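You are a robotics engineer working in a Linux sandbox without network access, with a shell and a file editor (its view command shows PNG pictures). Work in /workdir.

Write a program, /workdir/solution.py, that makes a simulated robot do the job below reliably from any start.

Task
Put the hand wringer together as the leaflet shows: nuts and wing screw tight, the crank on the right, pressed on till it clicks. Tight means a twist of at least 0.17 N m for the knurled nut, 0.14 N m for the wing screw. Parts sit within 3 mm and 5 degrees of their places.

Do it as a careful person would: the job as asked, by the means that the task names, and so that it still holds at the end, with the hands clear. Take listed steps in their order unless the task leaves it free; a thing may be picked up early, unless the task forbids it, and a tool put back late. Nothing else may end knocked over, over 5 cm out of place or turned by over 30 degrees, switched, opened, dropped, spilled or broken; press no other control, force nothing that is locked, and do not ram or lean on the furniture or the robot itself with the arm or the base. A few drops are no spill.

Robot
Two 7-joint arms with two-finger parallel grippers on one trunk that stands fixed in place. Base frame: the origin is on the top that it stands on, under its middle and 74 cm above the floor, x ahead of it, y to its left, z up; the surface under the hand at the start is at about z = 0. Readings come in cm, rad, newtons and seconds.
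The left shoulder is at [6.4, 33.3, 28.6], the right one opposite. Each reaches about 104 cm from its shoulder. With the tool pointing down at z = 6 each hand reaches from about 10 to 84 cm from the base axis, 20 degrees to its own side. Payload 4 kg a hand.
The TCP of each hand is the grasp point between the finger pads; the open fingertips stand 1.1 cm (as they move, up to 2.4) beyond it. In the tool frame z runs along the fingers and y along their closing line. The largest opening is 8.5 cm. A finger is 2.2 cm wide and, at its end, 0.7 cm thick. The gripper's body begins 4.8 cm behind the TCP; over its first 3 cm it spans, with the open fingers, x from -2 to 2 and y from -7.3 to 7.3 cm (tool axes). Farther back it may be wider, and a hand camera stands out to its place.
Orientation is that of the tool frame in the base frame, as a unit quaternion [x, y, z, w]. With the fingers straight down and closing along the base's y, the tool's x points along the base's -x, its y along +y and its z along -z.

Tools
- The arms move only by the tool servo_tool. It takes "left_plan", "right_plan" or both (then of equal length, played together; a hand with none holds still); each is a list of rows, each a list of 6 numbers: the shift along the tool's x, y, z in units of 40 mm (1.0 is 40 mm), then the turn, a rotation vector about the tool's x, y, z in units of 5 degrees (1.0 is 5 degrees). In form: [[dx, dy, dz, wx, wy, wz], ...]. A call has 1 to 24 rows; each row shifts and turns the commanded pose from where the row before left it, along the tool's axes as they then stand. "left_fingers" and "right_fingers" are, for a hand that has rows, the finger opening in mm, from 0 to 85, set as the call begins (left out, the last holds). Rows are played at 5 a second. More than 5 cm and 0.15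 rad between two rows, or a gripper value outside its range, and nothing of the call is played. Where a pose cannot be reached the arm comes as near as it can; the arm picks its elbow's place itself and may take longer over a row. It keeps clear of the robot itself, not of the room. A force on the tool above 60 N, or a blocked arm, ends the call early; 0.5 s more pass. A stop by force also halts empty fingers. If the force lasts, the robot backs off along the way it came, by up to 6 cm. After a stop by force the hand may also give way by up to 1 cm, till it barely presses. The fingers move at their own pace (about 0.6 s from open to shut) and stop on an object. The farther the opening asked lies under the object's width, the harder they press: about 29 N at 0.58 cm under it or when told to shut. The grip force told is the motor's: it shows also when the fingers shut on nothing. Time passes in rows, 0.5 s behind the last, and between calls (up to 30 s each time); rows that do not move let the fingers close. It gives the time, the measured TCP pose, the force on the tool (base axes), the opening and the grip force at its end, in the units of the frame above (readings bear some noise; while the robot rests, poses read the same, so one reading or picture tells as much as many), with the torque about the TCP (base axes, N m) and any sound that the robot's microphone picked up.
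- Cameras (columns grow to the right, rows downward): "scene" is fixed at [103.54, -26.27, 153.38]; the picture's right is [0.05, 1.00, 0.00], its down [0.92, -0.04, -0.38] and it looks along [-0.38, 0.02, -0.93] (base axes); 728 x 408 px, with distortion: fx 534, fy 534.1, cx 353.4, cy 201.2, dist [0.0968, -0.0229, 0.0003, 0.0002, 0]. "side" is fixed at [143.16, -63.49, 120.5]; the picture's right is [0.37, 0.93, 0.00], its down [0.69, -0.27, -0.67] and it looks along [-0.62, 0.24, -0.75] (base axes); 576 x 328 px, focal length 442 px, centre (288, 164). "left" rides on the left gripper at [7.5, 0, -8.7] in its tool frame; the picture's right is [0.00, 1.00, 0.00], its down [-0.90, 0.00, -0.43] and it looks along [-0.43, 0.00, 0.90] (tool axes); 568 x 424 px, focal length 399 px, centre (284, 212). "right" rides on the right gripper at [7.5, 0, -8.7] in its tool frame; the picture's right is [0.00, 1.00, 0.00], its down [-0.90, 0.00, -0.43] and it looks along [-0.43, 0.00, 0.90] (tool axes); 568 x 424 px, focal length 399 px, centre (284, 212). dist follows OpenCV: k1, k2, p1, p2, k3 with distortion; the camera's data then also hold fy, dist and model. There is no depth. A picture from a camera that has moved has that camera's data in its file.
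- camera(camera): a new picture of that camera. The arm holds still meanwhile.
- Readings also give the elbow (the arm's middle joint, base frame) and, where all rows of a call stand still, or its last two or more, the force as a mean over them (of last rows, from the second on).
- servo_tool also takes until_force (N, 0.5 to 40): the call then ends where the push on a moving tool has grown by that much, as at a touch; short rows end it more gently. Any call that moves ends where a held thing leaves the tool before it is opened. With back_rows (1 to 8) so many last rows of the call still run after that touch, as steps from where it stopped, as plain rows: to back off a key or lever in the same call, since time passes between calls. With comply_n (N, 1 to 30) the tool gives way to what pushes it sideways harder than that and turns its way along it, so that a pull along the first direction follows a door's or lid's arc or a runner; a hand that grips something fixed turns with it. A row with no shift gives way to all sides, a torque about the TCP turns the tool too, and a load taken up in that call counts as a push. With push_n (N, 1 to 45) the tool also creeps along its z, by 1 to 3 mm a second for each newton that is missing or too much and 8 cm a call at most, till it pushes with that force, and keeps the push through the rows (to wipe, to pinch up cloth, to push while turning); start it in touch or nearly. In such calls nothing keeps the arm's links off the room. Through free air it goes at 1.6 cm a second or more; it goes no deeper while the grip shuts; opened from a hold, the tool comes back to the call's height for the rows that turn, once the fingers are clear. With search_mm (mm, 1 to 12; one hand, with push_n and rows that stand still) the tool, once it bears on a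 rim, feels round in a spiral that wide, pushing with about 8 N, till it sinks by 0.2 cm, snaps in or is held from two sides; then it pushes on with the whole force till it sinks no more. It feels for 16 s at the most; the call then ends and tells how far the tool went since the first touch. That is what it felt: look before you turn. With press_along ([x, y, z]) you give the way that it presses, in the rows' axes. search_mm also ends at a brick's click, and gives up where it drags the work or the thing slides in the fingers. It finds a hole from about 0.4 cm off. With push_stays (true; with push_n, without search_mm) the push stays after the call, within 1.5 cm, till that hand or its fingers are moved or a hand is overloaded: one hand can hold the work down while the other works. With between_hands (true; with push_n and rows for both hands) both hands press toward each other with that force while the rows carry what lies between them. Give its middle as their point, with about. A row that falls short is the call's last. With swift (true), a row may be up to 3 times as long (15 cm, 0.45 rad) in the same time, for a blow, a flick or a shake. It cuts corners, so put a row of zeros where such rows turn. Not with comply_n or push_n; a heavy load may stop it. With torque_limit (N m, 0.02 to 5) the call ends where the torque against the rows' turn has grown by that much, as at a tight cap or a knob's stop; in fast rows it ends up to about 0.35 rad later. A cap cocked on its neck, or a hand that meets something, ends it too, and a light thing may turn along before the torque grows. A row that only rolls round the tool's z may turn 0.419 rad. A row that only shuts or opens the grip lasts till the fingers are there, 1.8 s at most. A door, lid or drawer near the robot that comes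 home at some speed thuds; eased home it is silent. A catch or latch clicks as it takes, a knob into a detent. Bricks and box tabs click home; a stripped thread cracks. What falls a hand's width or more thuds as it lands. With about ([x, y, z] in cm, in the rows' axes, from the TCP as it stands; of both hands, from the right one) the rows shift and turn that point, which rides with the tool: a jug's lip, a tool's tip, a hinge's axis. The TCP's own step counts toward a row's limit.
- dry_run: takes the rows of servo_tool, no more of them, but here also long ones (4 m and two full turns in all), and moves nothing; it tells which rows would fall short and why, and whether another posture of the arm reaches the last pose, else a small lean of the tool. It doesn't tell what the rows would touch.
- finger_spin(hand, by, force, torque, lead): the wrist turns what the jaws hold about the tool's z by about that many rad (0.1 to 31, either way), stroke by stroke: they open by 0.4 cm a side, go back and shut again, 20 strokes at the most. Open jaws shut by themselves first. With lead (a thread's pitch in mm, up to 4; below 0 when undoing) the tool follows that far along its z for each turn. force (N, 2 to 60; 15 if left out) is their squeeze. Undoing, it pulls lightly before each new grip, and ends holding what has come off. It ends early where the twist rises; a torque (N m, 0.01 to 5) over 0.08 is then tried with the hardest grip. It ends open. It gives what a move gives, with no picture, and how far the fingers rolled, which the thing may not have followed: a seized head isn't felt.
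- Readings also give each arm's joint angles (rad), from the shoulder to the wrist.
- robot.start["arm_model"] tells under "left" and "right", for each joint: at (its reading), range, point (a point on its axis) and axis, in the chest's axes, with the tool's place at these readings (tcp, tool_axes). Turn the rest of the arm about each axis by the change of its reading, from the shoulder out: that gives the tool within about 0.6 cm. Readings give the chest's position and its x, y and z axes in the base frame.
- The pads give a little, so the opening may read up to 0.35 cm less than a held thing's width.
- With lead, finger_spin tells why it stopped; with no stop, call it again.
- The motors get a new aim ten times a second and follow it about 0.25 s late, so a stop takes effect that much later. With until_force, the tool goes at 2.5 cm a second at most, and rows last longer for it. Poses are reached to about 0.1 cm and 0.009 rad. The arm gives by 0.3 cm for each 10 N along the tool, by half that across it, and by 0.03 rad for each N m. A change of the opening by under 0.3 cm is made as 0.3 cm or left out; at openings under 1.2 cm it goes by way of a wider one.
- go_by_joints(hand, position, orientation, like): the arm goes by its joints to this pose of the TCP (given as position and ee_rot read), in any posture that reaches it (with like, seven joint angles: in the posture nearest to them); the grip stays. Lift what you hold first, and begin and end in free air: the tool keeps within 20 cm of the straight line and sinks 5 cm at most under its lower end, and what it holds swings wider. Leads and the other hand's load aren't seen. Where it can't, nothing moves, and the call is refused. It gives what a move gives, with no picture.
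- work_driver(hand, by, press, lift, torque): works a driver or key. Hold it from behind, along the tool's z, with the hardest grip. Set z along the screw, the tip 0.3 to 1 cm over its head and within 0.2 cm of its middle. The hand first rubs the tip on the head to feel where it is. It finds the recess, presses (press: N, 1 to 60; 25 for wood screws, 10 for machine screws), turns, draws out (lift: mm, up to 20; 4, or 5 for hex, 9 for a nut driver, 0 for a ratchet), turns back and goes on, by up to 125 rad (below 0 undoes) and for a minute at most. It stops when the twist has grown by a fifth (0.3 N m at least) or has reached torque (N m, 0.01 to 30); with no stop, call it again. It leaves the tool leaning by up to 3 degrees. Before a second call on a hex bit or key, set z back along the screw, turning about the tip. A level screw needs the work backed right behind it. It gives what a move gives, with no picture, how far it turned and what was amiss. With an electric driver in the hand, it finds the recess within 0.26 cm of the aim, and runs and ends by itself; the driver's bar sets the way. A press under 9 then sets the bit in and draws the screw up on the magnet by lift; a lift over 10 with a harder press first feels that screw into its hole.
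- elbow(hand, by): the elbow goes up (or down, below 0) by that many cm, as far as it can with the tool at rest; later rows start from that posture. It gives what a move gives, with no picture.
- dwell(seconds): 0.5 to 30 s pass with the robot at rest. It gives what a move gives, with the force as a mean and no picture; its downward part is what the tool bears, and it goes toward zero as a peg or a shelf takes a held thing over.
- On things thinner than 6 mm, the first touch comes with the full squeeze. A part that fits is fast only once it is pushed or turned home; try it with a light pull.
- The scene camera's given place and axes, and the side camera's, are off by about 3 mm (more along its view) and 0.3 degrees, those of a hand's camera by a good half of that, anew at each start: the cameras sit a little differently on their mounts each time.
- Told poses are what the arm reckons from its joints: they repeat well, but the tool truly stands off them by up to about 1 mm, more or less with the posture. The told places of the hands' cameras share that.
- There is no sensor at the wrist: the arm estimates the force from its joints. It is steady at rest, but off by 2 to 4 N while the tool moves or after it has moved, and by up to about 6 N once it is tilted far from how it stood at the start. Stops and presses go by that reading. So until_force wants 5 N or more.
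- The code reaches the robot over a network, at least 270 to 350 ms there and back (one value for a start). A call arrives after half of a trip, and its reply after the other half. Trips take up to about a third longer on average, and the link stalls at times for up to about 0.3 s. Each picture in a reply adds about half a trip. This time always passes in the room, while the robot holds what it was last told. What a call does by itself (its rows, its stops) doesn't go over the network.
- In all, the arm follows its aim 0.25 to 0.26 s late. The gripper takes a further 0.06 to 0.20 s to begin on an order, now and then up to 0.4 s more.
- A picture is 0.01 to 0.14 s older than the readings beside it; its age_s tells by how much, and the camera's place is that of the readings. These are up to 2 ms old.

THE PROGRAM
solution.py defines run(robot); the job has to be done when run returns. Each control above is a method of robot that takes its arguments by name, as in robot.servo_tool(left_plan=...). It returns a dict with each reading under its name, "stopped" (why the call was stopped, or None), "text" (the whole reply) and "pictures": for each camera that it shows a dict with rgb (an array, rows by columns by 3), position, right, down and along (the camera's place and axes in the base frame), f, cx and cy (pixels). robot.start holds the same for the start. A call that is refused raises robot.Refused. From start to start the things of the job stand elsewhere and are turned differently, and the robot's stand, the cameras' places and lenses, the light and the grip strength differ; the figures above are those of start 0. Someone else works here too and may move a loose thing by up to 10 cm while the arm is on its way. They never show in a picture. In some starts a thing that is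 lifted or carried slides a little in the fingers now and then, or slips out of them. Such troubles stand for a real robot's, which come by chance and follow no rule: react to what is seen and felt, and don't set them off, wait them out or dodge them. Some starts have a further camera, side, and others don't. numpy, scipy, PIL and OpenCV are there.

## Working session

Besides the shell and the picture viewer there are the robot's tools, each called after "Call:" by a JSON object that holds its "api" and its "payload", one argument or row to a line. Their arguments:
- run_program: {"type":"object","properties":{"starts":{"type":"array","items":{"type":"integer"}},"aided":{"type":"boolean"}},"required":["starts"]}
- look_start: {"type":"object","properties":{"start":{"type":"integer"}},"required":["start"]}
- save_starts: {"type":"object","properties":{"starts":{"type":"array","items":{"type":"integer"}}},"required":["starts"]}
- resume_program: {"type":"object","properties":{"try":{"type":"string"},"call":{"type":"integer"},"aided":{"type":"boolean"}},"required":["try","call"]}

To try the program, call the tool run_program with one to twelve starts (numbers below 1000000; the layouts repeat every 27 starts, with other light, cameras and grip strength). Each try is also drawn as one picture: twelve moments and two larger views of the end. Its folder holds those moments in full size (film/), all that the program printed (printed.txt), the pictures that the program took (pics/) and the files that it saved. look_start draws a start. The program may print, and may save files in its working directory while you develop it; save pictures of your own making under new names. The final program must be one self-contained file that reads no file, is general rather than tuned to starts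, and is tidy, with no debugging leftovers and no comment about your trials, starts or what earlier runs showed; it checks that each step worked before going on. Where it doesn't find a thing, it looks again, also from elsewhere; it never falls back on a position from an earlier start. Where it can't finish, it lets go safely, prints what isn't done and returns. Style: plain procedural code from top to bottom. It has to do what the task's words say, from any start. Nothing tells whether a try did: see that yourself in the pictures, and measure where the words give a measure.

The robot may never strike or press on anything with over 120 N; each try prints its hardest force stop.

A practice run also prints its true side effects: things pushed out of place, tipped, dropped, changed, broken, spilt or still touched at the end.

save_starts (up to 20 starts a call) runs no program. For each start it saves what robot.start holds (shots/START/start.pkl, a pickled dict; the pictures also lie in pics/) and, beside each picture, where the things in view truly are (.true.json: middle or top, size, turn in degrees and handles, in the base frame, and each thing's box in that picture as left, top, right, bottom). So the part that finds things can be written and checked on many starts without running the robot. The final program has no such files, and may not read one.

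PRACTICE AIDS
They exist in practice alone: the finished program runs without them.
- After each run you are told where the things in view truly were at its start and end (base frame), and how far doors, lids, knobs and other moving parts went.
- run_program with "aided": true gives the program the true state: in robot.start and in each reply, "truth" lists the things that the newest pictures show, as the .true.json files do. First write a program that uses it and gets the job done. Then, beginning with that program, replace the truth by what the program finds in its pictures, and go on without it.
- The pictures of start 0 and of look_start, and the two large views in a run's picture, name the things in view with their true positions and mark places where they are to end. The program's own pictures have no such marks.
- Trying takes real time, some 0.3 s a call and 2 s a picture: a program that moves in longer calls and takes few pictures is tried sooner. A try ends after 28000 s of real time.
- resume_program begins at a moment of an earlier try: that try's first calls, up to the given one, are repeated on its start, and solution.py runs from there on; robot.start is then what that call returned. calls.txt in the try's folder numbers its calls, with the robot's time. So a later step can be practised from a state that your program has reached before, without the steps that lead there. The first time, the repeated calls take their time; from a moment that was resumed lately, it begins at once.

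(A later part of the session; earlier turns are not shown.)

```bash
cd /workdir && cat src/a_geometry.py src/b_parts.py
```

```text
"""Puts the hand wringer together as its leaflet shows.

Lengths are in cm and angles in degrees; a pose is a 4 x 4 matrix in the robot's base frame.
The wringer's own axes: x to its right (the crank's end), y to its back, z up from the table.
"""
import itertools
from functools import lru_cache
from types import SimpleNamespace as Record

import cv2
import numpy as np
from scipy.spatial import ConvexHull
from scipy.spatial.transform import Rotation


class Stuck(Exception):
    """A step that cannot be done."""


class Mishap(Exception):
    """Something went otherwise than planned; the step can be tried again."""


# ---------------------------------------------------------------- poses

def unit(vectors):
    vectors = np.asarray(vectors, float)
    return vectors / (np.linalg.norm(vectors, axis=-1, keepdims=True) + 1e-12)


def pose(position=(0, 0, 0), rotation=np.eye(3)):
    T = np.eye(4)
    T[:3, :3], T[:3, 3] = rotation, position
    return T


def shift(x=0, y=0, z=0):
    return pose((x, y, z))


def turn(x=0, y=0, z=0):
    return pose(rotation=cv2.Rodrigues(np.radians([x, y, z]))[0])


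def twist(step):
    """The pose made of a shift and a rotation vector; steps_of undoes it."""
    return shift(*step[:3]) @ turn(*step[3:])


def steps_of(T):
    return np.r_[T[:3, 3], Rotation.from_matrix(T[:3, :3]).as_rotvec(degrees=True)]


def dot(a, b):
    return (a * b).sum(-1, keepdims=True)


def inv(T):
    return pose(-T[:3, :3].T @ T[:3, 3], T[:3, :3].T)


def apply(T, points):
    return np.asarray(points, float) @ T[:3, :3].T + T[:3, 3]


def apart(A, B):
    """Distance and angle between two poses."""
    step = steps_of(inv(A) @ B)
    return np.linalg.norm(step[:3]), np.linalg.norm(step[3:])


def bearing_of(vector):
    return np.degrees(np.arctan2(vector[1], vector[0]))


def aligned(axis):
    """The shortest turn that brings z onto the axis."""
    normal = np.cross((0, 0, 1), unit(axis))
    return turn(*unit(normal + (1e-9, 0, 0)) * np.degrees(np.arccos(np.clip(unit(axis)[2], -1, 1))))


DOWN = turn(x=180)


# ---------------------------------------------------------------- shapes: unions of convex solids

def box(xs, ys, zs):
    return np.array(list(itertools.product(xs, ys, zs)), float)


def rod(profile, x=0, y=0, sides=24):
    """An upright round solid from its (radius, height) pairs."""
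    angles = (np.arange(sides) + .5) * 2 * np.pi / sides
    return np.concatenate([np.c_[x + r * np.cos(angles), y + r * np.sin(angles), np.full(sides, z)]
                           for r, z in profile])


def along_x(corners):
    return corners[:, [2, 0, 1]]


def mirrored(solids, axes='xy'):
    for axis in axes:
        solids = solids + [corners * np.where(np.arange(3) == 'xy'.index(axis), -1, 1) for corners in solids]
    return solids


def depth_in(planes, points):
    """How far the points lie outside a solid; below 0 inside."""
    return (points @ planes[:, :3].T + planes[:, 3]).max(1)


def shape(solids, holes=(), spacing=.25):
    """The solids' planes, and points along their outer edges. holes: (x, y, z, radius), underneath if z is 0."""
    planes, edges = [], []
    for corners in solids:
        hull = ConvexHull(corners)
        planes.append(np.unique(hull.equations.round(5), axis=0))
        normals = hull.equations[:, :3]
        for face, neighbours in enumerate(hull.neighbors):
            for k, other in enumerate(neighbours):
                if other > face and normals[face] @ normals[other] < .9995:
                    a, b = corners[np.delete(hull.simplices[face], k)]
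                    count = max(1, round(np.linalg.norm(b - a) / spacing))
                    edges += [(a + (b - a) * (i + .5) / count, unit(b - a), normals[face], normals[other])
                              for i in range(count)]
    points, tangents, ones, others = np.array(edges).transpose(1, 0, 2)
    cosine = (ones * others).sum(1)
    outer = np.ones(len(points), bool)
    for one, other in ((ones, others), (others, ones)):
        onward = unit(one - cosine[:, None] * other)
        for probe in (points + .03 * onward - .004 * other, points + .03 * one):
            for solid in planes:
                outer &= depth_in(solid, probe) > 0
    edges = list(np.array(edges)[outer])
    for x, y, z, radius in holes:
        face = (0, 0, 1 if z else -1)
        edges += [(spoke * radius + (x, y, z), np.cross(spoke, face), face, face) for spoke in rod([(1, 0)], sides=12)]
    points, tangents, ones, others = np.array(edges).transpose(1, 0, 2)
    cosine = (ones * others).sum(1)
    corners = np.concatenate(solids)
    low, high = corners.min(0), corners.max(0)
    inner = np.random.default_rng(0).uniform(low, high, (12000, 3))
    inner = inner[np.min([depth_in(solid, inner) for solid in planes], 0) < -.05][:80]
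    return Record(planes=planes, bounds=np.array([(s.min(0), s.max(0)) for s in solids]), corners=corners,
                  middle=(low + high) / 2, radius=np.linalg.norm(high - low) / 2, low=low, high=high,
                  points=points, tangents=tangents, ones=ones, others=others, inner=inner,
                  sharp=(cosine < .8) | (cosine > .9999))


def gap(body, others, enough=2.):
    """The least distance between a (shape, pose) and several others, told up to enough."""
    least = enough
    for other in others:
        if np.linalg.norm(apply(body[1], body[0].middle) - apply(other[1], other[0].middle)) \
                > body[0].radius + other[0].radius + least:
            continue
        for (one, A), (two, B) in ((body, other), (other, body)):
            points = apply(inv(B) @ A, one.points)
            points = points[((points > two.low - least) & (points < two.high + least)).all(1)]
            if len(points):
                close = ((points.max(0) > two.bounds[:, 0] - least) & (points.min(0) < two.bounds[:, 1] + least))
                for k in np.flatnonzero(close.all(1)):
                    least = min(least, depth_in(two.planes[k], points).min())
    return least


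def overlap(body, others):
    """The share of a body that lies inside others."""
    inside = np.zeros(len(body[0].inner), bool)
    for form, T in others:
        points = apply(inv(T) @ body[1], body[0].inner)
        for planes in form.planes if ((points > form.low) & (points < form.high)).all(1).any() else ():
            inside |= depth_in(planes, points) < 0
    return inside.mean()


def hidden(points, eye, bodies):
    """Which points the bodies hide from the eye."""
    covered = np.zeros(len(points), bool)
    for form, T in bodies:
        starts, end = apply(inv(T), points), apply(inv(T), eye)
        lengths = np.linalg.norm(end - starts, axis=1)
        rays = (end - starts) / lengths[:, None]
        middles = form.bounds.mean(1) - end
        radii = np.linalg.norm(np.ptp(form.bounds, axis=1), axis=1) / 2
        near = (middles ** 2).sum(1) - (rays @ middles.T) ** 2 < radii ** 2
        for k in np.flatnonzero(near.any(0)):
            planes, some = form.planes[k], np.flatnonzero(near[:, k] & ~covered)
            slope = rays[some] @ planes[:, :3].T
            cut = -(starts[some] @ planes[:, :3].T + planes[:, 3] + .01) / np.where(slope == 0, 1e-9, slope)
            enters = np.where(slope < 0, cut, .08).max(1, initial=.08)
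            covered[some] = enters < np.minimum(np.where(slope >= 0, cut, np.inf).min(1), lengths[some])
    return covered


# ---------------------------------------------------------------- the wringer and the robot, as shapes

POST_X, POST_TOP, STUD_Y, PIN_X, PIN_Y, PIN_TOP = 13., 20.47, 2.25, 7.5, 6.21, 11.52

FRAME = shape(
    [box((-15.95, 15.95), (-7.97, 7.97), (0, 4.25)), box((-15.15, 15.15), (-7.35, 7.35), (4.25, 5.48))]
    + mirrored([np.r_[box((12.03, 13.97), (1.32, 3.07), (5.4, 19.98)), box((12.03, 13.97), (1.58, 3.07), (POST_TOP,))],
                np.r_[box((12.03, 13.97), (3.07, 4.18), (5.4,)), box((12.03, 13.97), (3.07, 3.08), (8.84,))],
                box((3.04, 4.96), (3.07, 3.42), (5.4, 6.)),
                rod([(.59, 5.4), (.59, 10.14)], PIN_X, PIN_Y),
                rod([(.29, 10.14), (.29, 11.37), (.17, PIN_TOP)], PIN_X, PIN_Y, 12),
                rod([(.72, 5.4), (.72, 5.98)], 13.5, 5.8, 6)])
    + mirrored([box((12.03, 13.97), (-1.32, 1.32), (5.4, 7.86)), box((11.18, 12.03), (-1.18, 1.18), (5.4, 6.))], 'x')
    + [rod([(.3, POST_TOP), (.3, 22.63), (.2, 22.73)], end * POST_X, end * STUD_Y, 12) for end in (1, -1)],
    spacing=.4)
LEAFLET = shape([apply(turn(x=60), box((-21, 21), (0, 30.2), (-.2, 0)))], spacing=1.)
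PAN = shape([np.concatenate(mirrored([rod([(.5, 0), (.5, 1.57)], 10.5, 2.4)]))], spacing=.3)
BEARING = shape([box((-1.45, 1.45), (-1.24, 1.24), (0, 1.4))]
                + mirrored([np.r_[box((-1.45, 1.45), (.55, 1.24), (1.4,)), box((-1.45, 1.45), (.7, 1.24), (5.65,))]], 'y')
                + mirrored([box((1.07, 1.45), (1.24, 1.79), (0, 5.65))]), spacing=.2)
ROLLER_SOLIDS = [along_x(rod([(1.7, -11.36), (1.8, -11.26), (1.8, 11.26), (1.7, 11.36)], sides=32)),
                 along_x(rod([(.49, -14.75), (.49, 14.75)], sides=16))]
STUB_SOLIDS = [along_x(rod([(.73, 14.68), (.73, 15.)], sides=16)), along_x(rod([(.49, 15.), (.49, 16.73)], sides=16))]
SHORT_ROLLER, LONG_ROLLER = shape(ROLLER_SOLIDS, spacing=.4), shape(ROLLER_SOLIDS + STUB_SOLIDS, spacing=.4)
BLOCK = shape([box((-1.45, 1.45), (-1.24, 1.24), (0, 1.78)), rod([(.35, 1.78), (.35, 2.88), (.25, 3.)], sides=16)]
              + mirrored([box((1.07, 1.45), (1.24, 1.79), (0, 1.78))]), spacing=.2)
SPRING = shape([rod([(.72, 0), (.82, .2), (.82, 2.), (.72, 2.2)])], [(0, 0, 0, .58), (0, 0, 2.2, .58)], spacing=.2)
BAR = shape([box((-14.47, 14.47), (-1.14, 1.14), (0, .9)), box((-11.9, 11.9), (-1.66, 1.66), (0, .9)),
             rod([(.25, .9), (.25, 1.5)], sides=12)])
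PAD = shape([rod([(1.18, 0), (1.18, .9), (1.06, 1.)])], [(0, 0, 0, .3)], spacing=.2)
TOP_BAR = shape([box((-9.55, 9.55), (-1.65, 1.65), (0, 1.15)), rod([(1.15, 1.15), (1.15, 2.)])]
                + mirrored([np.r_[box((9.55,), (-1.65, 1.65), (0, 1.15)), box((11.5, 14.52), (-3.09, 3.09), (0, 1.15))]], 'x'),
                [(0, 0, 2., .43), (POST_X, STUD_Y, 1.15, .34), (-POST_X, -STUD_Y, 1.15, .34)])
NUT = shape([rod([(.85, 0), (.85, .5)]), rod([(1.14, .5), (1.23, .59), (1.23, 1.51), (1.14, 1.6)])],
            [(0, 0, 0, .33), (0, 0, 1.6, .33)], spacing=.2)
WING_SCREW = shape([rod([(.86, 0), (.86, 2.3)]), box((-2.07, 2.07), (-.53, .53), (1.06, 2.25)),
                    rod([(.4, -2.8), (.4, 0)], sides=12)], spacing=.2)
HOLDER = shape([box((-1.18, 1.18), (-1.18, 1.18), (0, 3.15))])
BOARD = shape([box((-10, 10), (-2.6, 2.6), (0, 1.1))], [(PIN_X, 0, 1.1, .34), (-PIN_X, 0, 1.1, .34)])
CRANK = shape([along_x(rod([(.98, 0), (.98, 2.61)])), box((2., 2.58), (0, 7.55), (-.6, .6)),
               along_x(rod([(.76, 2.58), (.98, 5.), (.96, 7.25), (.7, 7.5)], 6.81))], spacing=.2)
CRANK.inner = np.r_[box((.5, 1.3, 2.1), (-.5, 0, .5), (0,)), box((2.3,), np.arange(1, 6, .33), (.2,))]
CRADLE = shape([box((-10, 10), (-2.5, 2.5), (0, .4))] + mirrored([box((8.2, 9.4), (1, 2.4), (.4, 1.5))]), spacing=.5)

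HANDS = ('right', 'left')
OPEN, UPPER_ARM, FOREARM, WRIST = 8.5, 42.1, 31.4, 31.
CAMERA = pose((7.5, 0, -8.7), Rotation.from_matrix([[0, -.9026, -.4304], [1, 0, 0], [0, -.4304, .9026]]).as_matrix())
TRUNK = shape([rod([(4.6, 0), (4.6, 3), (3.4, 10)], sides=12), rod([(2.6, 10), (2.6, 90)], sides=12)], spacing=1.)
LIMB = shape([rod([(2.5, -4.6), (4.8, -2), (4.8, 14), (2.5, 16.6)], sides=10)], spacing=2.)


def tips_of(opening):
    """How far the fingertips stand beyond the TCP."""
    return np.sqrt(5.75 ** 2 - (opening / 2 - .57) ** 2) - 3.32


def finger(inner, outer, tip, half=1.1):
    angles = np.radians([0, 22.5, 45, 67.5, 90])
    outline = [(half, tip - 3.73)] + list(zip(half - .48 + .48 * np.cos(angles), tip - .48 + .48 * np.sin(angles)))
    return np.concatenate([box((-x, x), (inner, outer), (z,)) for x, z in outline])


@lru_cache(None)
def hand_shape(millimetres):
    """The gripper at this opening, with its camera and the wrist, in the tool frame."""
    y, tip = millimetres / 20, tips_of(millimetres / 10)
    pivot = tip - 4.43

    def link(half, *joints):
        return np.concatenate([along_x(rod([(.6, -half), (.6, half)], *joint, sides=8)) for joint in joints])

    return shape(mirrored([finger(y, y + .68, tip),
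                           np.r_[box((-.8, .8), (y + .6,), (tip - .4,)), box((-.8, .8), (y + .6, y + 1.35), (tip - 1.6, pivot))],
                           link(1.95, (y + .75, pivot), (1.27, -7.75)),
                           link(1.4, (y + .75, pivot), (y + 2.65, pivot - .4), (6.3, -6.2 - .62 * y), (3.1, -8.4))], 'y')
                 + [np.r_[box((-2, 2), (-2, 2), (-4.8,)), box((-2, 2), (-4.2, 4.2), (-7.8,))],
                    rod([(4.2, -7.8), (4.8, -14), (4.8, -36)], sides=12), box((-5.5, -3), (-2, 2), (-8.3, -12.2)),
                    box((3, 10), (-1.4, 1.4), (-9.4, -12)), box((8, 10), (-1.4, 1.4), (-8.2, -9.4)),
                    box((3.3, 8.2), (-4.7, 4.7), (-13.3, -17))], spacing=.5)


def hand_at(opening, T):
    return hand_shape(round(min(opening, OPEN) * 10)), T


def resting(form, **angles):
    """A shape turned so, on the table."""
    return shift(z=-apply(turn(**angles), form.corners)[:, 2].min()) @ turn(**angles)


def grips(width, place, rolls=(0, 180), slides=(0,), leans=(0, 12, -12, 24, -24, 36, -36), bite=.6, cost=0., axes=np.eye(4)):
    """Ways to hold a part for its seat: tool poses in its axes, with the fingertips bite beyond the place."""
    return [Record(width=width, cost=cost + abs(lean) / 12 + abs(slide), seats=True,
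                   T=shift(*place) @ axes @ turn(z=roll) @ shift(slide) @ turn(y=lean) @ DOWN @ shift(z=bite - tips_of(width)))
            for slide in slides for roll in rolls for lean in leans]


def tipping_grips(form, width, place, rolls=(0, 180)):
    """Ways to hold a part from all round, with the fingertips clear of each side on which it may lie."""
    holds = []
    for roll, lean in itertools.product(rolls, range(-180, 180, 15)):
        corners = apply(turn(z=-roll) @ shift(*-np.array(place)), form.corners)
        T = turn(y=lean) @ DOWN @ shift(z=.6 - tips_of(width))
        tips = apply(T, finger(0, 0, tips_of(width)))
        back = np.where(T[:3, 2] > .45, np.minimum(corners.max(0) - .18 - tips.max(0), 0),
                        np.where(T[:3, 2] < -.45, np.maximum(corners.min(0) + .18 - tips.min(0), 0), 0))
        holds.append(Record(width=width, cost=4., seats=False, T=shift(*place) @ turn(z=roll) @ pose(back) @ T))
    return holds


def kind(form, colour, holds=(), turns=2, ready=(np.eye(4),), sides=({},), mark=None):
    """turns: how often it looks the same in a turn (0: always); ready: how it is laid out at first;
    sides: how it can be set on the table; mark: what tells it apart."""
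    return Record(form=form, colour=colour, holds=holds, turns=turns, ready=ready, mark=mark,
                  rests=[resting(form, **angles) for angles in sides], poses=np.array([hold.T for hold in holds]))


def round_kind(form, colour, width, height):
    holds = grips(width, (0, 0, height), ALL_ROUND, (0, .45, -.45)) + tipping_grips(form, width, form.middle, ALL_ROUND)
    return kind(form, colour, holds, 0, sides=({}, dict(y=90)))


def slide_kind(form, colour, height, aside, middle):
    holds = (grips(2.9, (0, 0, height), ACROSS) + grips(3.58, (0, 0, aside), slides=(1, -1), cost=2)
             + tipping_grips(form, 2.9, (0, 0, middle), ACROSS) + tipping_grips(form, 3.58, (0, 0, middle)))
    return kind(form, colour, holds, sides=({}, dict(x=90), dict(y=90)))


ACROSS, ALL_ROUND = (90, 270), range(0, 360, 15)
KINDS = {
    'frame': kind(FRAME, 'green'),
    'leaflet': kind(LEAFLET, 'print', turns=1, ready=[shift(z=.6)]),
    'cradle': kind(CRADLE, 'black'),
    'holder': kind(HOLDER, 'black'),
    'top bar': kind(TOP_BAR, 'green', grips(3.3, (0, 0, .85))),
    'feed board': kind(BOARD, 'wood', grips(5.2, (0, 0, .85))),
    'long roller': kind(LONG_ROLLER, 'pale', grips(3.6, (0, 0, 0), bite=1.1), 1, [shift(z=2.2)],
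                        mark=shape(STUB_SOLIDS, spacing=.1)),
    'short roller': kind(SHORT_ROLLER, 'pale', grips(3.6, (0, 0, 0), slides=(0, 1.3, -1.3), bite=1.1), ready=[shift(z=2.2)]),
    'drip pan': kind(PAN, 'pale', grips(5.8, (0, 0, 1.))),
    'pressure bar': kind(BAR, 'pale', grips(3.35, (0, 0, .8))),
    'crank': kind(CRANK, 'green', [hold for y in (2.4, 3., 3.6) for hold in grips(
        .58, (2.29, y, 0), leans=(30, 40, 50, -30, -40, -50), bite=.3, cost=y, axes=turn(x=180) @ turn(z=90))],
        1, [resting(CRANK), resting(CRANK, x=180)], (dict(x=180),)),
    'pressure block': slide_kind(BLOCK, 'red', 1.1, 1.1, .9),
    'spring': round_kind(SPRING, 'blue', 1.7, 1.6),
    'thrust pad': round_kind(PAD, 'orange', 2.35, .85),
    'knurled nut': round_kind(NUT, 'brass', 2.46, 1.1),
    'bearing block': slide_kind(BEARING, 'black', 4.95, 4.5, 2.8),
    'wing screw': kind(WING_SCREW, 'black', grips(1.72, (0, 0, 1.5)) + grips(4.14, (0, 0, 1.7), ACROSS, cost=1),
                       ready=[shift(z=3.15)]),
}
PAIRS = ('feed board', 'pressure block', 'spring', 'knurled nut', 'bearing block')
```

```bash
cd /workdir && cat src/c_seeing.py src/d_moving.py
```

```text
# ---------------------------------------------------------------- finding shapes in pictures

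# hue from and to (degrees), least and most saturation, least and most brightness (the table's is 1)
COLOURS = {'green': (95, 175, .2, 1, .1, 2), 'red': (345, 374, .4, 1, .15, 2), 'blue': (195, 240, .2, 1, .1, 2),
           'orange': (14, 37, .5, 1, .25, 2), 'brass': (30, 62, .42, 1, .15, 2), 'wood': (22, 56, .17, .75, .4, 2),
           'black': (0, 360, 0, 1, 0, .5), 'pale': (0, 360, 0, .22, .45, 9)}


def view_of(shot, bodies):
    """A picture without its distortion, its camera, and the bodies of the robot that stand in it."""
    rgb, focal, centre = shot['rgb'], shot['f'], np.array([shot['cx'], shot['cy']]) - .5
    if 'dist' in shot:
        lens = np.array([[focal, 0, centre[0]], [0, shot.get('fy', focal), centre[1]], [0, 0, 1]])
        grid = cv2.initUndistortRectifyMap(lens, np.array(shot['dist']), None, np.c_[lens[:, 0], (0, focal, 0), lens[:, 2]],
                                           rgb.shape[1::-1], cv2.CV_32FC1)
        rgb = cv2.remap(rgb, *grid, cv2.INTER_CUBIC, borderMode=cv2.BORDER_REPLICATE)
    image = cv2.GaussianBlur(rgb.astype(np.float32), (0, 0), .7)
    pixels = image[::3, ::3].reshape(-1, 3)
    grey = pixels[(np.ptp(pixels, axis=1) < .25 * pixels.max(1)) & (pixels.max(1) > 70)]
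    white = np.median(grey, 0) if len(grey) > 200 else np.full(3, 180.)
    change = np.hypot(*[np.linalg.norm(np.gradient(image, axis=axis), axis=2) for axis in (0, 1)])
    axes = Rotation.from_matrix(np.array([shot['right'], shot['down'], shot['along']]).T).as_matrix()
    hsv = cv2.cvtColor(image / np.float32(white), cv2.COLOR_RGB2HSV)
    grain = max(2., 2 * np.median(change[image.min(2) < 245]))
    corners = cv2.cornerMinEigenVal(hsv[..., 2], 3) > .0003
    window = (int(8 * focal / max(shot['position'][2], 20)),) * 2
    printed = cv2.blur(np.float32(corners & (hsv[..., 1] < .3) & (hsv[..., 2] > .6)), window) > .17
    return Record(image=image, hsv=hsv, grain=grain, printed=printed, focal=focal, centre=centre,
                  size=np.array(rgb.shape[1::-1]), T=pose(shot['position'], axes), bodies=bodies)


def project(view, points):
    seen = apply(inv(view.T), points)
    return seen[:, :2] / np.maximum(seen[:, 2:], .1) * view.focal + view.centre


def on_level(view, pixels, z):
    rays = np.c_[(pixels - view.centre) / view.focal, np.ones(len(pixels))] @ view.T[:3, :3].T
    return view.T[:3, 3] + rays * (z - view.T[2, 3]) / np.minimum(rays[:, 2:], -.05)


def in_sight(view, points, others=()):
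    pixels = project(view, points)
    seen = ((pixels > 4) & (pixels < view.size - 5)).all(1)
    seen[seen] = ~hidden(points[seen], view.T[:3, 3], view.bodies + list(others))
    return seen


def coloured(view, colour, pixels):
    columns, rows = np.round(pixels).astype(int).T
    if colour == 'print':
        return view.printed[rows, columns]
    first, last, *limits = COLOURS[colour]
    hue, saturation, value = view.hsv[rows, columns].T
    return (((hue - first) % 360 <= last - first) & (saturation >= limits[0]) & (saturation <= limits[1])
            & (value >= limits[2]) & (value <= limits[3]))


def facing(form, eye):
    """The edge points that make an outline or a sharp edge toward the eye."""
    one, other = ((eye - form.points) * form.ones).sum(1), ((eye - form.points) * form.others).sum(1)
    return np.flatnonzero((one * other < 0) | (form.sharp & (one > 0) & (other > 0)))


def outline(view, form, T, others):
    some = facing(form, apply(inv(T), view.T[:3, 3]))
    return some[in_sight(view, apply(T, form.points[some]), [(form, T)] + list(others))]


def nearest_edges(view, form, T, some, reach):
    """For each edge point: the way across its edge in the picture, how far off an edge shows, and how clearly."""
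    pixels = project(view, apply(T, form.points[some]))
    along = unit(project(view, apply(T, form.points[some] + .01 * form.tangents[some])) - pixels)
    across = np.c_[along[:, 1], -along[:, 0]]
    steps = np.arange(-np.ceil(reach) - 1, np.ceil(reach) + 1.1, .5)
    lines = [cv2.remap(view.image, np.float32((pixels + side * along)[:, None] + steps[:, None] * across[:, None]),
                       None, cv2.INTER_LINEAR, borderMode=cv2.BORDER_REPLICATE) for side in (-1.5, 0, 1.5)]
    change = np.linalg.norm(sum(lines)[:, 2:] - sum(lines)[:, :-2], axis=2) / 3
    askew = np.linalg.norm(lines[2] - lines[0], axis=2)[:, 2:-2] / 3
    before, peak, after, steps = change[:, :-2], change[:, 1:-1], change[:, 2:], steps[2:-2]
    clear = np.where((peak > before) & (peak >= after) & (peak > view.grain) & (askew < .6 * peak), peak, 0)
    best = np.arange(len(some)), (clear / (clear + 12) * np.exp(-.5 * (steps / reach) ** 2)).argmax(1)
    offsets = steps[best[1]] + .25 * (before - after)[best] / np.minimum((before + after - 2 * peak)[best], -1e-6)
    return across, np.where(clear[best] > 0, offsets, 0), clear[best] / (clear[best] + 8)


def pixels_per_cm(view, form, T):
    return view.focal / np.linalg.norm(apply(T, form.middle) - view.T[:3, 3])


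def fit(form, T, views, slack, others=(), reach=.5, pivot=None):
    """Moves a shape onto its edges in the views. slack: how far it may be off along and about the pivot's axes."""
    pivot = T if pivot is None else pivot
    stiffness, step = np.diag(1 / np.maximum(slack, 1e-3) ** 2), np.zeros(6)

    def placed(change):
        return pivot @ twist(change) @ inv(pivot) @ T

    for stage, share in enumerate((1, .7, .45, .25, .12, 0)):
        if stage % 3 == 0:
            outlines = [(view, outline(view, form, placed(step), others)) for view in views]
        rows = []
        for view, some in outlines:
            if len(some) > 3:
                span = max(1.5, share * reach * pixels_per_cm(view, form, T))
                across, offsets, weights = nearest_edges(view, form, placed(step), some, span)
                at = np.array([(project(view, apply(placed(step + nudge), form.points[some])) * across).sum(1)
                               for nudge in np.r_[np.zeros((1, 6)), np.eye(6) * .01]])
                rows.append(np.c_[(at[1:] - at[0]).T / .01, offsets, weights * min(1, 9 / np.sqrt(len(some))),
                                  np.full(len(some), span)])
        if not rows:
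            break
        slopes, (offsets, weights, spans) = np.concatenate(rows)[:, :6], np.concatenate(rows)[:, 6:].T
        change = np.zeros(6)
        for width in (1, .5, .3):
            trusted = slopes.T * (weights ** 2 / (1 + ((offsets - slopes @ change) / (width * spans)) ** 2))
            change = np.linalg.solve(trusted @ slopes + stiffness, trusted @ offsets - stiffness @ step)
        step = step + change
    return placed(step)


def support(form, T, views, others=(), colour=None):
    """How well the views bear a shape out, from 0 to 1, and how much of its outline they have in sight."""
    found, tinted, in_view = [], [], 0.
    for view in views:
        some = outline(view, form, T, others)
        if len(some) > 3:
            span = 1 + .03 * pixels_per_cm(view, form, T)
            _, offsets, weights = nearest_edges(view, form, T, some, span)
            found += list((weights > 0) & (np.abs(offsets) < span))
            in_view = max(in_view, len(some) / len(facing(form, apply(inv(T), view.T[:3, 3]))))
            if colour:
                points = apply(T, form.inner)
                tinted += list(coloured(view, colour, project(view, points[in_sight(view, points, others)])))
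    if not found:
        return 0., 0.
    return np.mean(found) * (min(1., np.mean(tinted) / .75) if len(tinted) > 5 else 1.), in_view


def edge_pixels(view):
    """The edges of a picture: pixels, and the way they run."""
    slopes = [np.int16(cv2.Sobel(view.image, cv2.CV_32F, *order)) for order in ((1, 0), (0, 1))]
    rows, columns = np.nonzero(cv2.Canny(*slopes, 5 * view.grain, 8 * view.grain, L2gradient=True))
    dx, dy = (slope[rows, columns].astype(float) for slope in slopes)
    channel = np.arange(len(rows)), (dx ** 2 + dy ** 2).argmax(1)
    return np.c_[columns, rows].astype(float), unit(np.c_[-dy[channel], dx[channel]])


def candidates(sort, rest, views, centre, span, others, count):
    """The likeliest poses of a shape that rests so, within span of the centre, by its level edges and its colour."""
    form = sort.form
    cell = float(np.clip(form.radius / 20, .16, .35))
    some = facing(form, apply(inv(rest), (0, 0, 1000)))
    some = some[~hidden(form.points[some], apply(inv(rest), (0, 0, 1000)), [(form, np.eye(4))])]
    tangents = form.tangents[some] @ rest[:3, :3].T
    level = np.random.default_rng(0).permutation(np.flatnonzero(np.abs(tangents[:, 2]) < .3))[:90]
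    edges, ways = apply(rest, form.points[some][level]), bearing_of(tangents[level].T)
    inner = apply(rest, form.inner[:0 if sort.colour == 'pale' else 24])
    points, layer = np.r_[edges, inner], max(1.5, form.radius / 6)
    heights = np.r_[np.round(edges[:, 2] * 2) / 2, np.round(inner[:, 2] / layer) * layer]
    border = int(np.linalg.norm(points[:, :2], axis=1).max() / cell) + 2
    inside = 2 * int(span / cell) + 1
    size, corner = inside + 2 * border, np.array(centre[:2]) - (inside // 2 + border) * cell
    grid = corner + cell * np.indices((size, size)).reshape(2, -1).T
    coarse = corner + 4 * cell * (np.indices((size // 4 + 1,) * 2).reshape(2, -1).T + .5)
    maps = {}
    for z in set(heights):
        hits, looks = np.zeros((13, size, size), np.uint8), np.zeros((size, size), np.uint8)
        for view in views:
            seen = in_sight(view, np.c_[coarse, np.full(len(coarse), z)], others).reshape(size // 4 + 1, -1)
            seen = seen.repeat(4, 0).repeat(4, 1)[:size, :size]
            looks += seen
            if z in heights[:len(edges)]:
                if not hasattr(view, 'edges'):
                    view.edges = edge_pixels(view)
                spots = on_level(view, view.edges[0], z)
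                runs = bearing_of((on_level(view, view.edges[0] + view.edges[1], z) - spots).T) / 15
                i, j = np.round((spots[:, :2] - corner) / cell).astype(int).T
                keep = (i >= 0) & (j >= 0) & (i < size) & (j < size)
                marks = np.zeros((12, size, size), np.uint8)
                for side in (-.5, .5):
                    marks[np.round(runs[keep] + side).astype(int) % 12, i[keep], j[keep]] = 1
                hits[:12] += np.array([cv2.dilate(mark, np.ones((3, 3))) for mark in marks]) * seen
            if z in heights[len(edges):]:
                pixels = project(view, np.c_[grid[seen.ravel()], np.full(seen.sum(), z)])
                hits[12][seen] += coloured(view, sort.colour, np.clip(pixels, 0, view.size - 1))
        maps[z] = np.uint8((hits + np.float32(.1)) / (looks + np.float32(.3)) * 40)
    turns = sort.turns if rest[2, 2] > .99 else 1
    yaws = np.arange(0, 360 / turns, np.degrees(1.5 / (border - 2))) if turns else [0.]
    best, best_yaw = np.zeros((inside, inside), np.uint16), np.zeros((inside, inside))
    for yaw in yaws:
        score = np.zeros((inside, inside), np.uint16)
        cues = np.r_[np.round((ways + yaw) / 15).astype(int) % 12, np.full(len(inner), 12)]
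        cells = np.round(apply(turn(z=yaw), points)[:, :2] / cell).astype(int) + border
        for (i, j), z, cue in zip(cells, heights, cues):
            score += maps[z][cue, i:i + inside, j:j + inside] * np.uint8(3 if cue == 12 else 1)
        best_yaw[score > best] = yaw
        best = np.maximum(best, score)
    poses = []
    for _ in range(count):
        i, j = np.unravel_index(best.argmax(), best.shape)
        poses.append(shift(*(corner + cell * (np.array([i, j]) + border))) @ turn(z=best_yaw[i, j]) @ rest)
        clear = int(min(1.5, form.radius) / cell)
        best[max(0, i - clear):i + clear + 1, max(0, j - clear):j + clear + 1] = 0
    return poses


ON_TABLE = (1, 1, .02, .1, .1, 15)


def settled(sort, T, views, others, reach=.5, slack=ON_TABLE):
    """A resting shape fitted to the views: its support, how much of it is in sight, and its pose."""
    T = fit(sort.form, T, views, slack, others, reach, pose(apply(T, sort.form.middle)))
    return *support(sort.form, T, views, others, sort.colour), T


# ---------------------------------------------------------------- the robot

# What the program knows: the last reply, where the cameras sit, what the hands hold, and the things.
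W = Record(robot=None, reply=None, shoulder={}, mount={}, held={}, missed=[], things=[], frame=None)


def other_hand(hand):
    return HANDS[1 - HANDS.index(hand)]


def tool(hand):
    return pose(W.reply[hand + '_position'], Rotation.from_quat(W.reply[hand + '_ee_rot']).as_matrix())


def width(hand):
    return W.reply[hand + '_width']


def call(control, **arguments):
    W.reply = {**W.reply, **getattr(W.robot, control)(**arguments)}
    return W.reply


def arm_bodies(hand):
    joints = [W.shoulder[hand] * (1, 1, 0), W.shoulder[hand], np.array(W.reply[hand + '_elbow']),
              apply(tool(hand), (0, 0, -WRIST))]
    return [(LIMB, pose(start + unit(end - start) * along) @ aligned(end - start))
            for start, end in zip(joints, joints[1:]) for along in np.linspace(0, np.linalg.norm(end - start) - 12, 3)]


def robot_bodies():
    return [(TRUNK, np.eye(4))] + [body for hand in HANDS for body in arm_bodies(hand) + [hand_at(width(hand), tool(hand))]]


def body_of(thing):
    return thing.sort.form, thing.T


def bodies(*but):
    """The things whose places are known."""
    return [body_of(thing) for thing in W.things if thing.T is not None and not thing.astray and not any(thing is one for one in but)]


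def obstacles(hand, *but):
    far = other_hand(hand)
    return (bodies(W.held[hand], *but) + [(TRUNK, np.eye(4)), hand_at(width(far), tool(far))]
            + arm_bodies(far) + arm_bodies(hand)[:3])


def picture(camera):
    shot = call('camera', camera=camera)['pictures'][camera]
    view = view_of(shot, robot_bodies())
    view.camera = camera
    if camera in HANDS:
        view.tool = view.T @ inv(CAMERA)
        view.T = view.tool @ W.mount[camera]
    return view


def reaches(hand, T):
    """Whether the arm takes these tool poses at ease, with its elbow up, and has not missed them before."""
    x, z = T[..., :3, 0], T[..., :3, 2]
    wrist = T[..., :3, 3] - WRIST * z
    line = unit(wrist - W.shoulder[hand])
    length = dot(line, wrist - W.shoulder[hand])
    cosine = np.clip((FOREARM ** 2 + length ** 2 - UPPER_ARM ** 2) / (2 * FOREARM * length), -1, 1)
    forearm = line * cosine - unit((0, 0, 1) - line * line[..., 2:]) * np.sqrt(1 - cosine ** 2)
    bend = dot(forearm, z)
    downward = dot(unit(z - forearm * bend), unit(forearm * forearm[..., 2:] - (0, 0, 1)))
    easy = ((25.5 < length) & (length < 72.7) & (-.41 < bend) & (bend < .96) & (downward > -.3)
            & (dot(unit(forearm - z * bend), x) > -.87) & (dot(wrist[..., :2], wrist[..., :2]) > 10.5 ** 2))[..., 0]
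    for which, missed in W.missed:
        if which == hand:
            easy = easy & (np.abs((T - missed) * (1, 1, 1, .05)).max((-2, -1)) > .14)
    return easy


def twisted(hand, T):
    """How far round the wrist is rolled in these tool poses, from 0 to 1."""
    return (1 - dot(unit(T[..., :2, 3] - W.shoulder[hand][:2]), unit(T[..., :2, 0]))[..., 0]) / 2


def to_polar(hand, T):
    """A tool pose as azimuth about the arm's base, radius, height, lean (two angles) and roll."""
    offset = T[:2, 3] - W.shoulder[hand][:2]
    local = turn(z=-bearing_of(offset)) @ T
    lean = aligned(-local[:3, 2])
    return np.r_[bearing_of(offset), np.linalg.norm(offset), T[2, 3], steps_of(lean)[3:5],
                 bearing_of((inv(lean) @ local)[:3, 0])]


def from_polar(hand, place):
    azimuth, radius, height, lean_x, lean_y, roll = place
    return (shift(*W.shoulder[hand][:2]) @ turn(z=azimuth) @ shift(radius, 0, height) @ turn(lean_x, lean_y)
            @ turn(z=roll) @ DOWN)


def straight(start, end, step=3.5):
    """The poses of a straight move, a row apart."""
    change = steps_of(inv(start) @ end)
    count = int(max(np.linalg.norm(change[:3]) / step, np.linalg.norm(change[3:]) / min(8, 5 * step)) + .999) or 1
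    return [start @ twist(change * (i + 1) / count) for i in range(count)]


def swung(hand, start, end, step=4.4):
    """The poses of a move round the arm's own base, between two polar places."""
    change = np.abs(end - start)
    length = np.linalg.norm([np.radians(change[0]) * max(start[1], end[1]), change[1], change[2]])
    count = int(max(length / step, (abs(end[0] - start[0] + end[5] - start[5]) + change[3] + change[4]
                                   + change[0] * np.radians(np.abs(np.r_[start[3:5], end[3:5]]).max())) / 8)) + 1
    return [from_polar(hand, start + (end - start) * (i + 1) / count) for i in range(count)]


def rows_of(start, path):
    return [(steps_of(inv(A) @ B) / (4, 4, 4, 5, 5, 5)).tolist() for A, B in zip([start] + path, path)]


def can_follow(hand, path):
    some = [path[i] for i in sorted(set(np.linspace(len(path) - 1, 0, 24).round().astype(int)))]
    try:
        return 'fall short' not in W.robot.dry_run(**{hand + '_plan': rows_of(tool(hand), some)})['text']
    except W.robot.Refused:
        return False


def follow_load(hand):
    """Keeps track of the held thing; raises Mishap if it has left the fingers."""
    thing = W.held[hand]
    if thing:
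        thing.T = tool(hand) @ thing.grip
        if width(hand) < thing.width - .45 or 'left the tool' in str(W.reply['stopped']):
            thing.grip, thing.astray, W.held[hand] = None, True, None
            raise Mishap(f'the {thing.name} has slipped out of the fingers')


def play(hand, path, opening=None, **options):
    """Moves the tool through the poses, ending with a short row. True if it got to the last."""
    if opening is not None:
        options[hand + '_fingers'] = float(np.clip(opening * 10, 0, 85))
    back = steps_of(inv(path[-1]) @ ([tool(hand)] + path)[-2])
    size = max(np.linalg.norm(back[:3]) / .25, np.linalg.norm(back[3:]) / 1.3)
    if size > 1.9:
        path = path[:-1] + [path[-1] @ twist(back / size), path[-1]]
    rows = rows_of(tool(hand), path)
    for first in range(0, len(path), 24):
        reply = call('servo_tool', **{hand + '_plan': rows[first:first + 24]}, **options)
        follow_load(hand)
        distance, angle = apart(tool(hand), path[first:first + 24][-1])
        if reply['stopped'] or distance > 1 or angle > 3:
            return False
    return True


def move(hand, T, step=3.5, **options):
    return play(hand, straight(tool(hand), T, step), **options)


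def lift(hand, by, step=2):
    return move(hand, shift(z=by) @ tool(hand), step)


def clearance(hand, T, opening, others, load=None, enough=1.):
    """The room that the hand, and the (shape, grip) that it carries, have at this pose."""
    moving = [hand_at(opening, T)] + ([(load[0], T @ load[1])] if load else [])
    return min(min(gap(body, others, enough), apply(body[1], body[0].corners)[:, 2].min() + .2) for body in moving)


def routes(hand, goal, opening):
    """Free ways for the hand from where it is to the goal: plain ones, low before high, and then winding ones."""
    held, ends = W.held[hand], (tool(hand), goal)
    load, others = held and (held.sort.form, held.grip), obstacles(hand)
    rooms = [clearance(hand, T, opening, others, load, 1.5) - .1 for T in ends]
    if rooms[1] < 0:
        return
    start, end = (to_polar(hand, T) for T in ends)
    chance = np.random.default_rng(0)

    def free(a, b):
        for share in chance.permutation(np.linspace(0, 1, 2 * len(swung(hand, a, b)) + 2)[1:]):
            T = from_polar(hand, a + (b - a) * share)
            need = min([1.3] + [room + .05 * apart(T, one)[0] for room, one in zip(rooms, ends)])
            if clearance(hand, T, opening, others, load, need) < need:
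                return False
        return True

    def through(places):
        legs = [swung(hand, a, b, 2.8 if held else 4.4) for a, b in zip(places, places[1:]) if np.abs(a - b).max() > .01]
        return [T for leg in legs for T in leg + leg[-1:]][:-1] or [goal]

    def raised(place, height, wider):
        higher = [np.r_[place[0], place[1] + wider + pull, max(height, place[2]), place[3:]]
                  for pull in sorted(np.arange(-21, 21.5, 1.5), key=abs)]
        return next((one for one in higher if reaches(hand, from_polar(hand, one))), place)

    rounds = [(height, wider) for height in (1, 10, 13, 16) for wider in (0, 6, 12, 18)] if held else []
    for height, wider in [(0, 0)] + rounds + [(height, 0) for height in (12, 20, 28, 34, 40)]:
        places = [start, raised(start, height, wider), raised(end, height, wider), end] if height else [start, end]
        if all(free(a, b) for a, b in zip(places, places[1:])):
            yield through(places)
    trees = [[start]], [[end]]
    for trial in range(600):
        tree, facing_tree = trees[trial % 2], trees[1 - trial % 2]
        stem = tree[chance.integers(len(tree))]
        place = stem[-1] + chance.uniform() * ((0, 0, 16, 0, 0, 0) + chance.normal(size=6) * (10, 7, 8, 12, 12, 35))
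        if place[2] < 48 and abs(place[5]) < 170 and reaches(hand, from_polar(hand, place)) and free(stem[-1], place):
            tree.append(stem + [place])
            other = max(facing_tree, key=lambda way: way[-1][2] + 15 * chance.uniform())
            if free(place, other[-1]):
                yield through((tree[-1] + other[::-1])[::1 - 2 * (trial % 2)])


def travel(hand, goal, opening=None, beyond=()):
    """Takes the hand to the goal through free air, if it can also go on from there to the poses beyond."""
    for path in itertools.islice(routes(hand, goal, max(width(hand), opening or 0)), 3):
        if can_follow(hand, path + list(beyond)):
            if play(hand, path, opening):
                return True
            lift(hand, 2)
            break
    W.missed.append((hand, goal))
    return False


PARKED = {'right': (-40, 29, 42, 0, 0, 0), 'left': (-5, 36, 38, 0, 0, 0)}


def unfold(hand):
    """Parks an arm in its plain posture, from high in the air."""
    goal, model = from_polar(hand, PARKED[hand]), W.model[hand]
    like = [np.radians(PARKED[hand][0]) * np.sign(model['axis'][0][2]), 0, 0, 1.5, 0, 1.6, 0]
    call('go_by_joints', hand=hand, position=goal[:3, 3].tolist(), like=like,
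         orientation=Rotation.from_matrix(goal[:3, :3]).as_quat().tolist())


def park(hand):
    goal = from_polar(hand, PARKED[hand])
    if apart(tool(hand), goal)[0] > 1 and not (travel(hand, goal) or lift(hand, 6) and travel(hand, goal)):
        raise Stuck(f'the {hand} arm finds no way back')


def look(hand, points, distance, but=(), leans=(0, 20, 40), seen_from=()):
    """Brings the hand's camera to where it sees the points best from a new side. True if it got there."""
    middle, others, far = (points.min(0) + points.max(0)) / 2, obstacles(hand), other_hand(hand)
    here, options, ranked = to_polar(hand, tool(hand)), [], []
    for lean in leans:
        for way, roll in itertools.product(range(0, 360, 45 if lean else 360), range(0, 360, 30)):
            T = pose(middle) @ turn(z=way) @ turn(y=lean) @ turn(z=roll - way) @ DOWN
            T = T @ pose(-apply(CAMERA, distance * unit((0, -.17, 1))))
            side = unit(apply(T, CAMERA[:3, 3]) - middle)
            if reaches(hand, T) and all(side @ unit(eye - middle) < .87 for eye in seen_from):
                options.append((lean / 200 + abs(to_polar(hand, T)[5] - here[5]) / 1500, T))
    screens = bodies(*but) + [(TRUNK, np.eye(4)), hand_at(width(far), tool(far))] + arm_bodies(far) + arm_bodies(hand)[:3]
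    for cost, T in sorted(options, key=lambda option: option[0]):
        if len(ranked) > 2 and cost > sorted(option[0] for option in ranked)[2]:
            break
        if clearance(hand, T, OPEN, others, enough=2) >= 2:
            lens = Record(T=T @ CAMERA, bodies=[hand_at(OPEN, T)], **W.lens)
            ranked.append((cost + 1 - in_sight(lens, points, screens).mean(), T))
    return any(travel(hand, T, OPEN) for _, T in sorted(ranked, key=lambda option: option[0])[:5])
```

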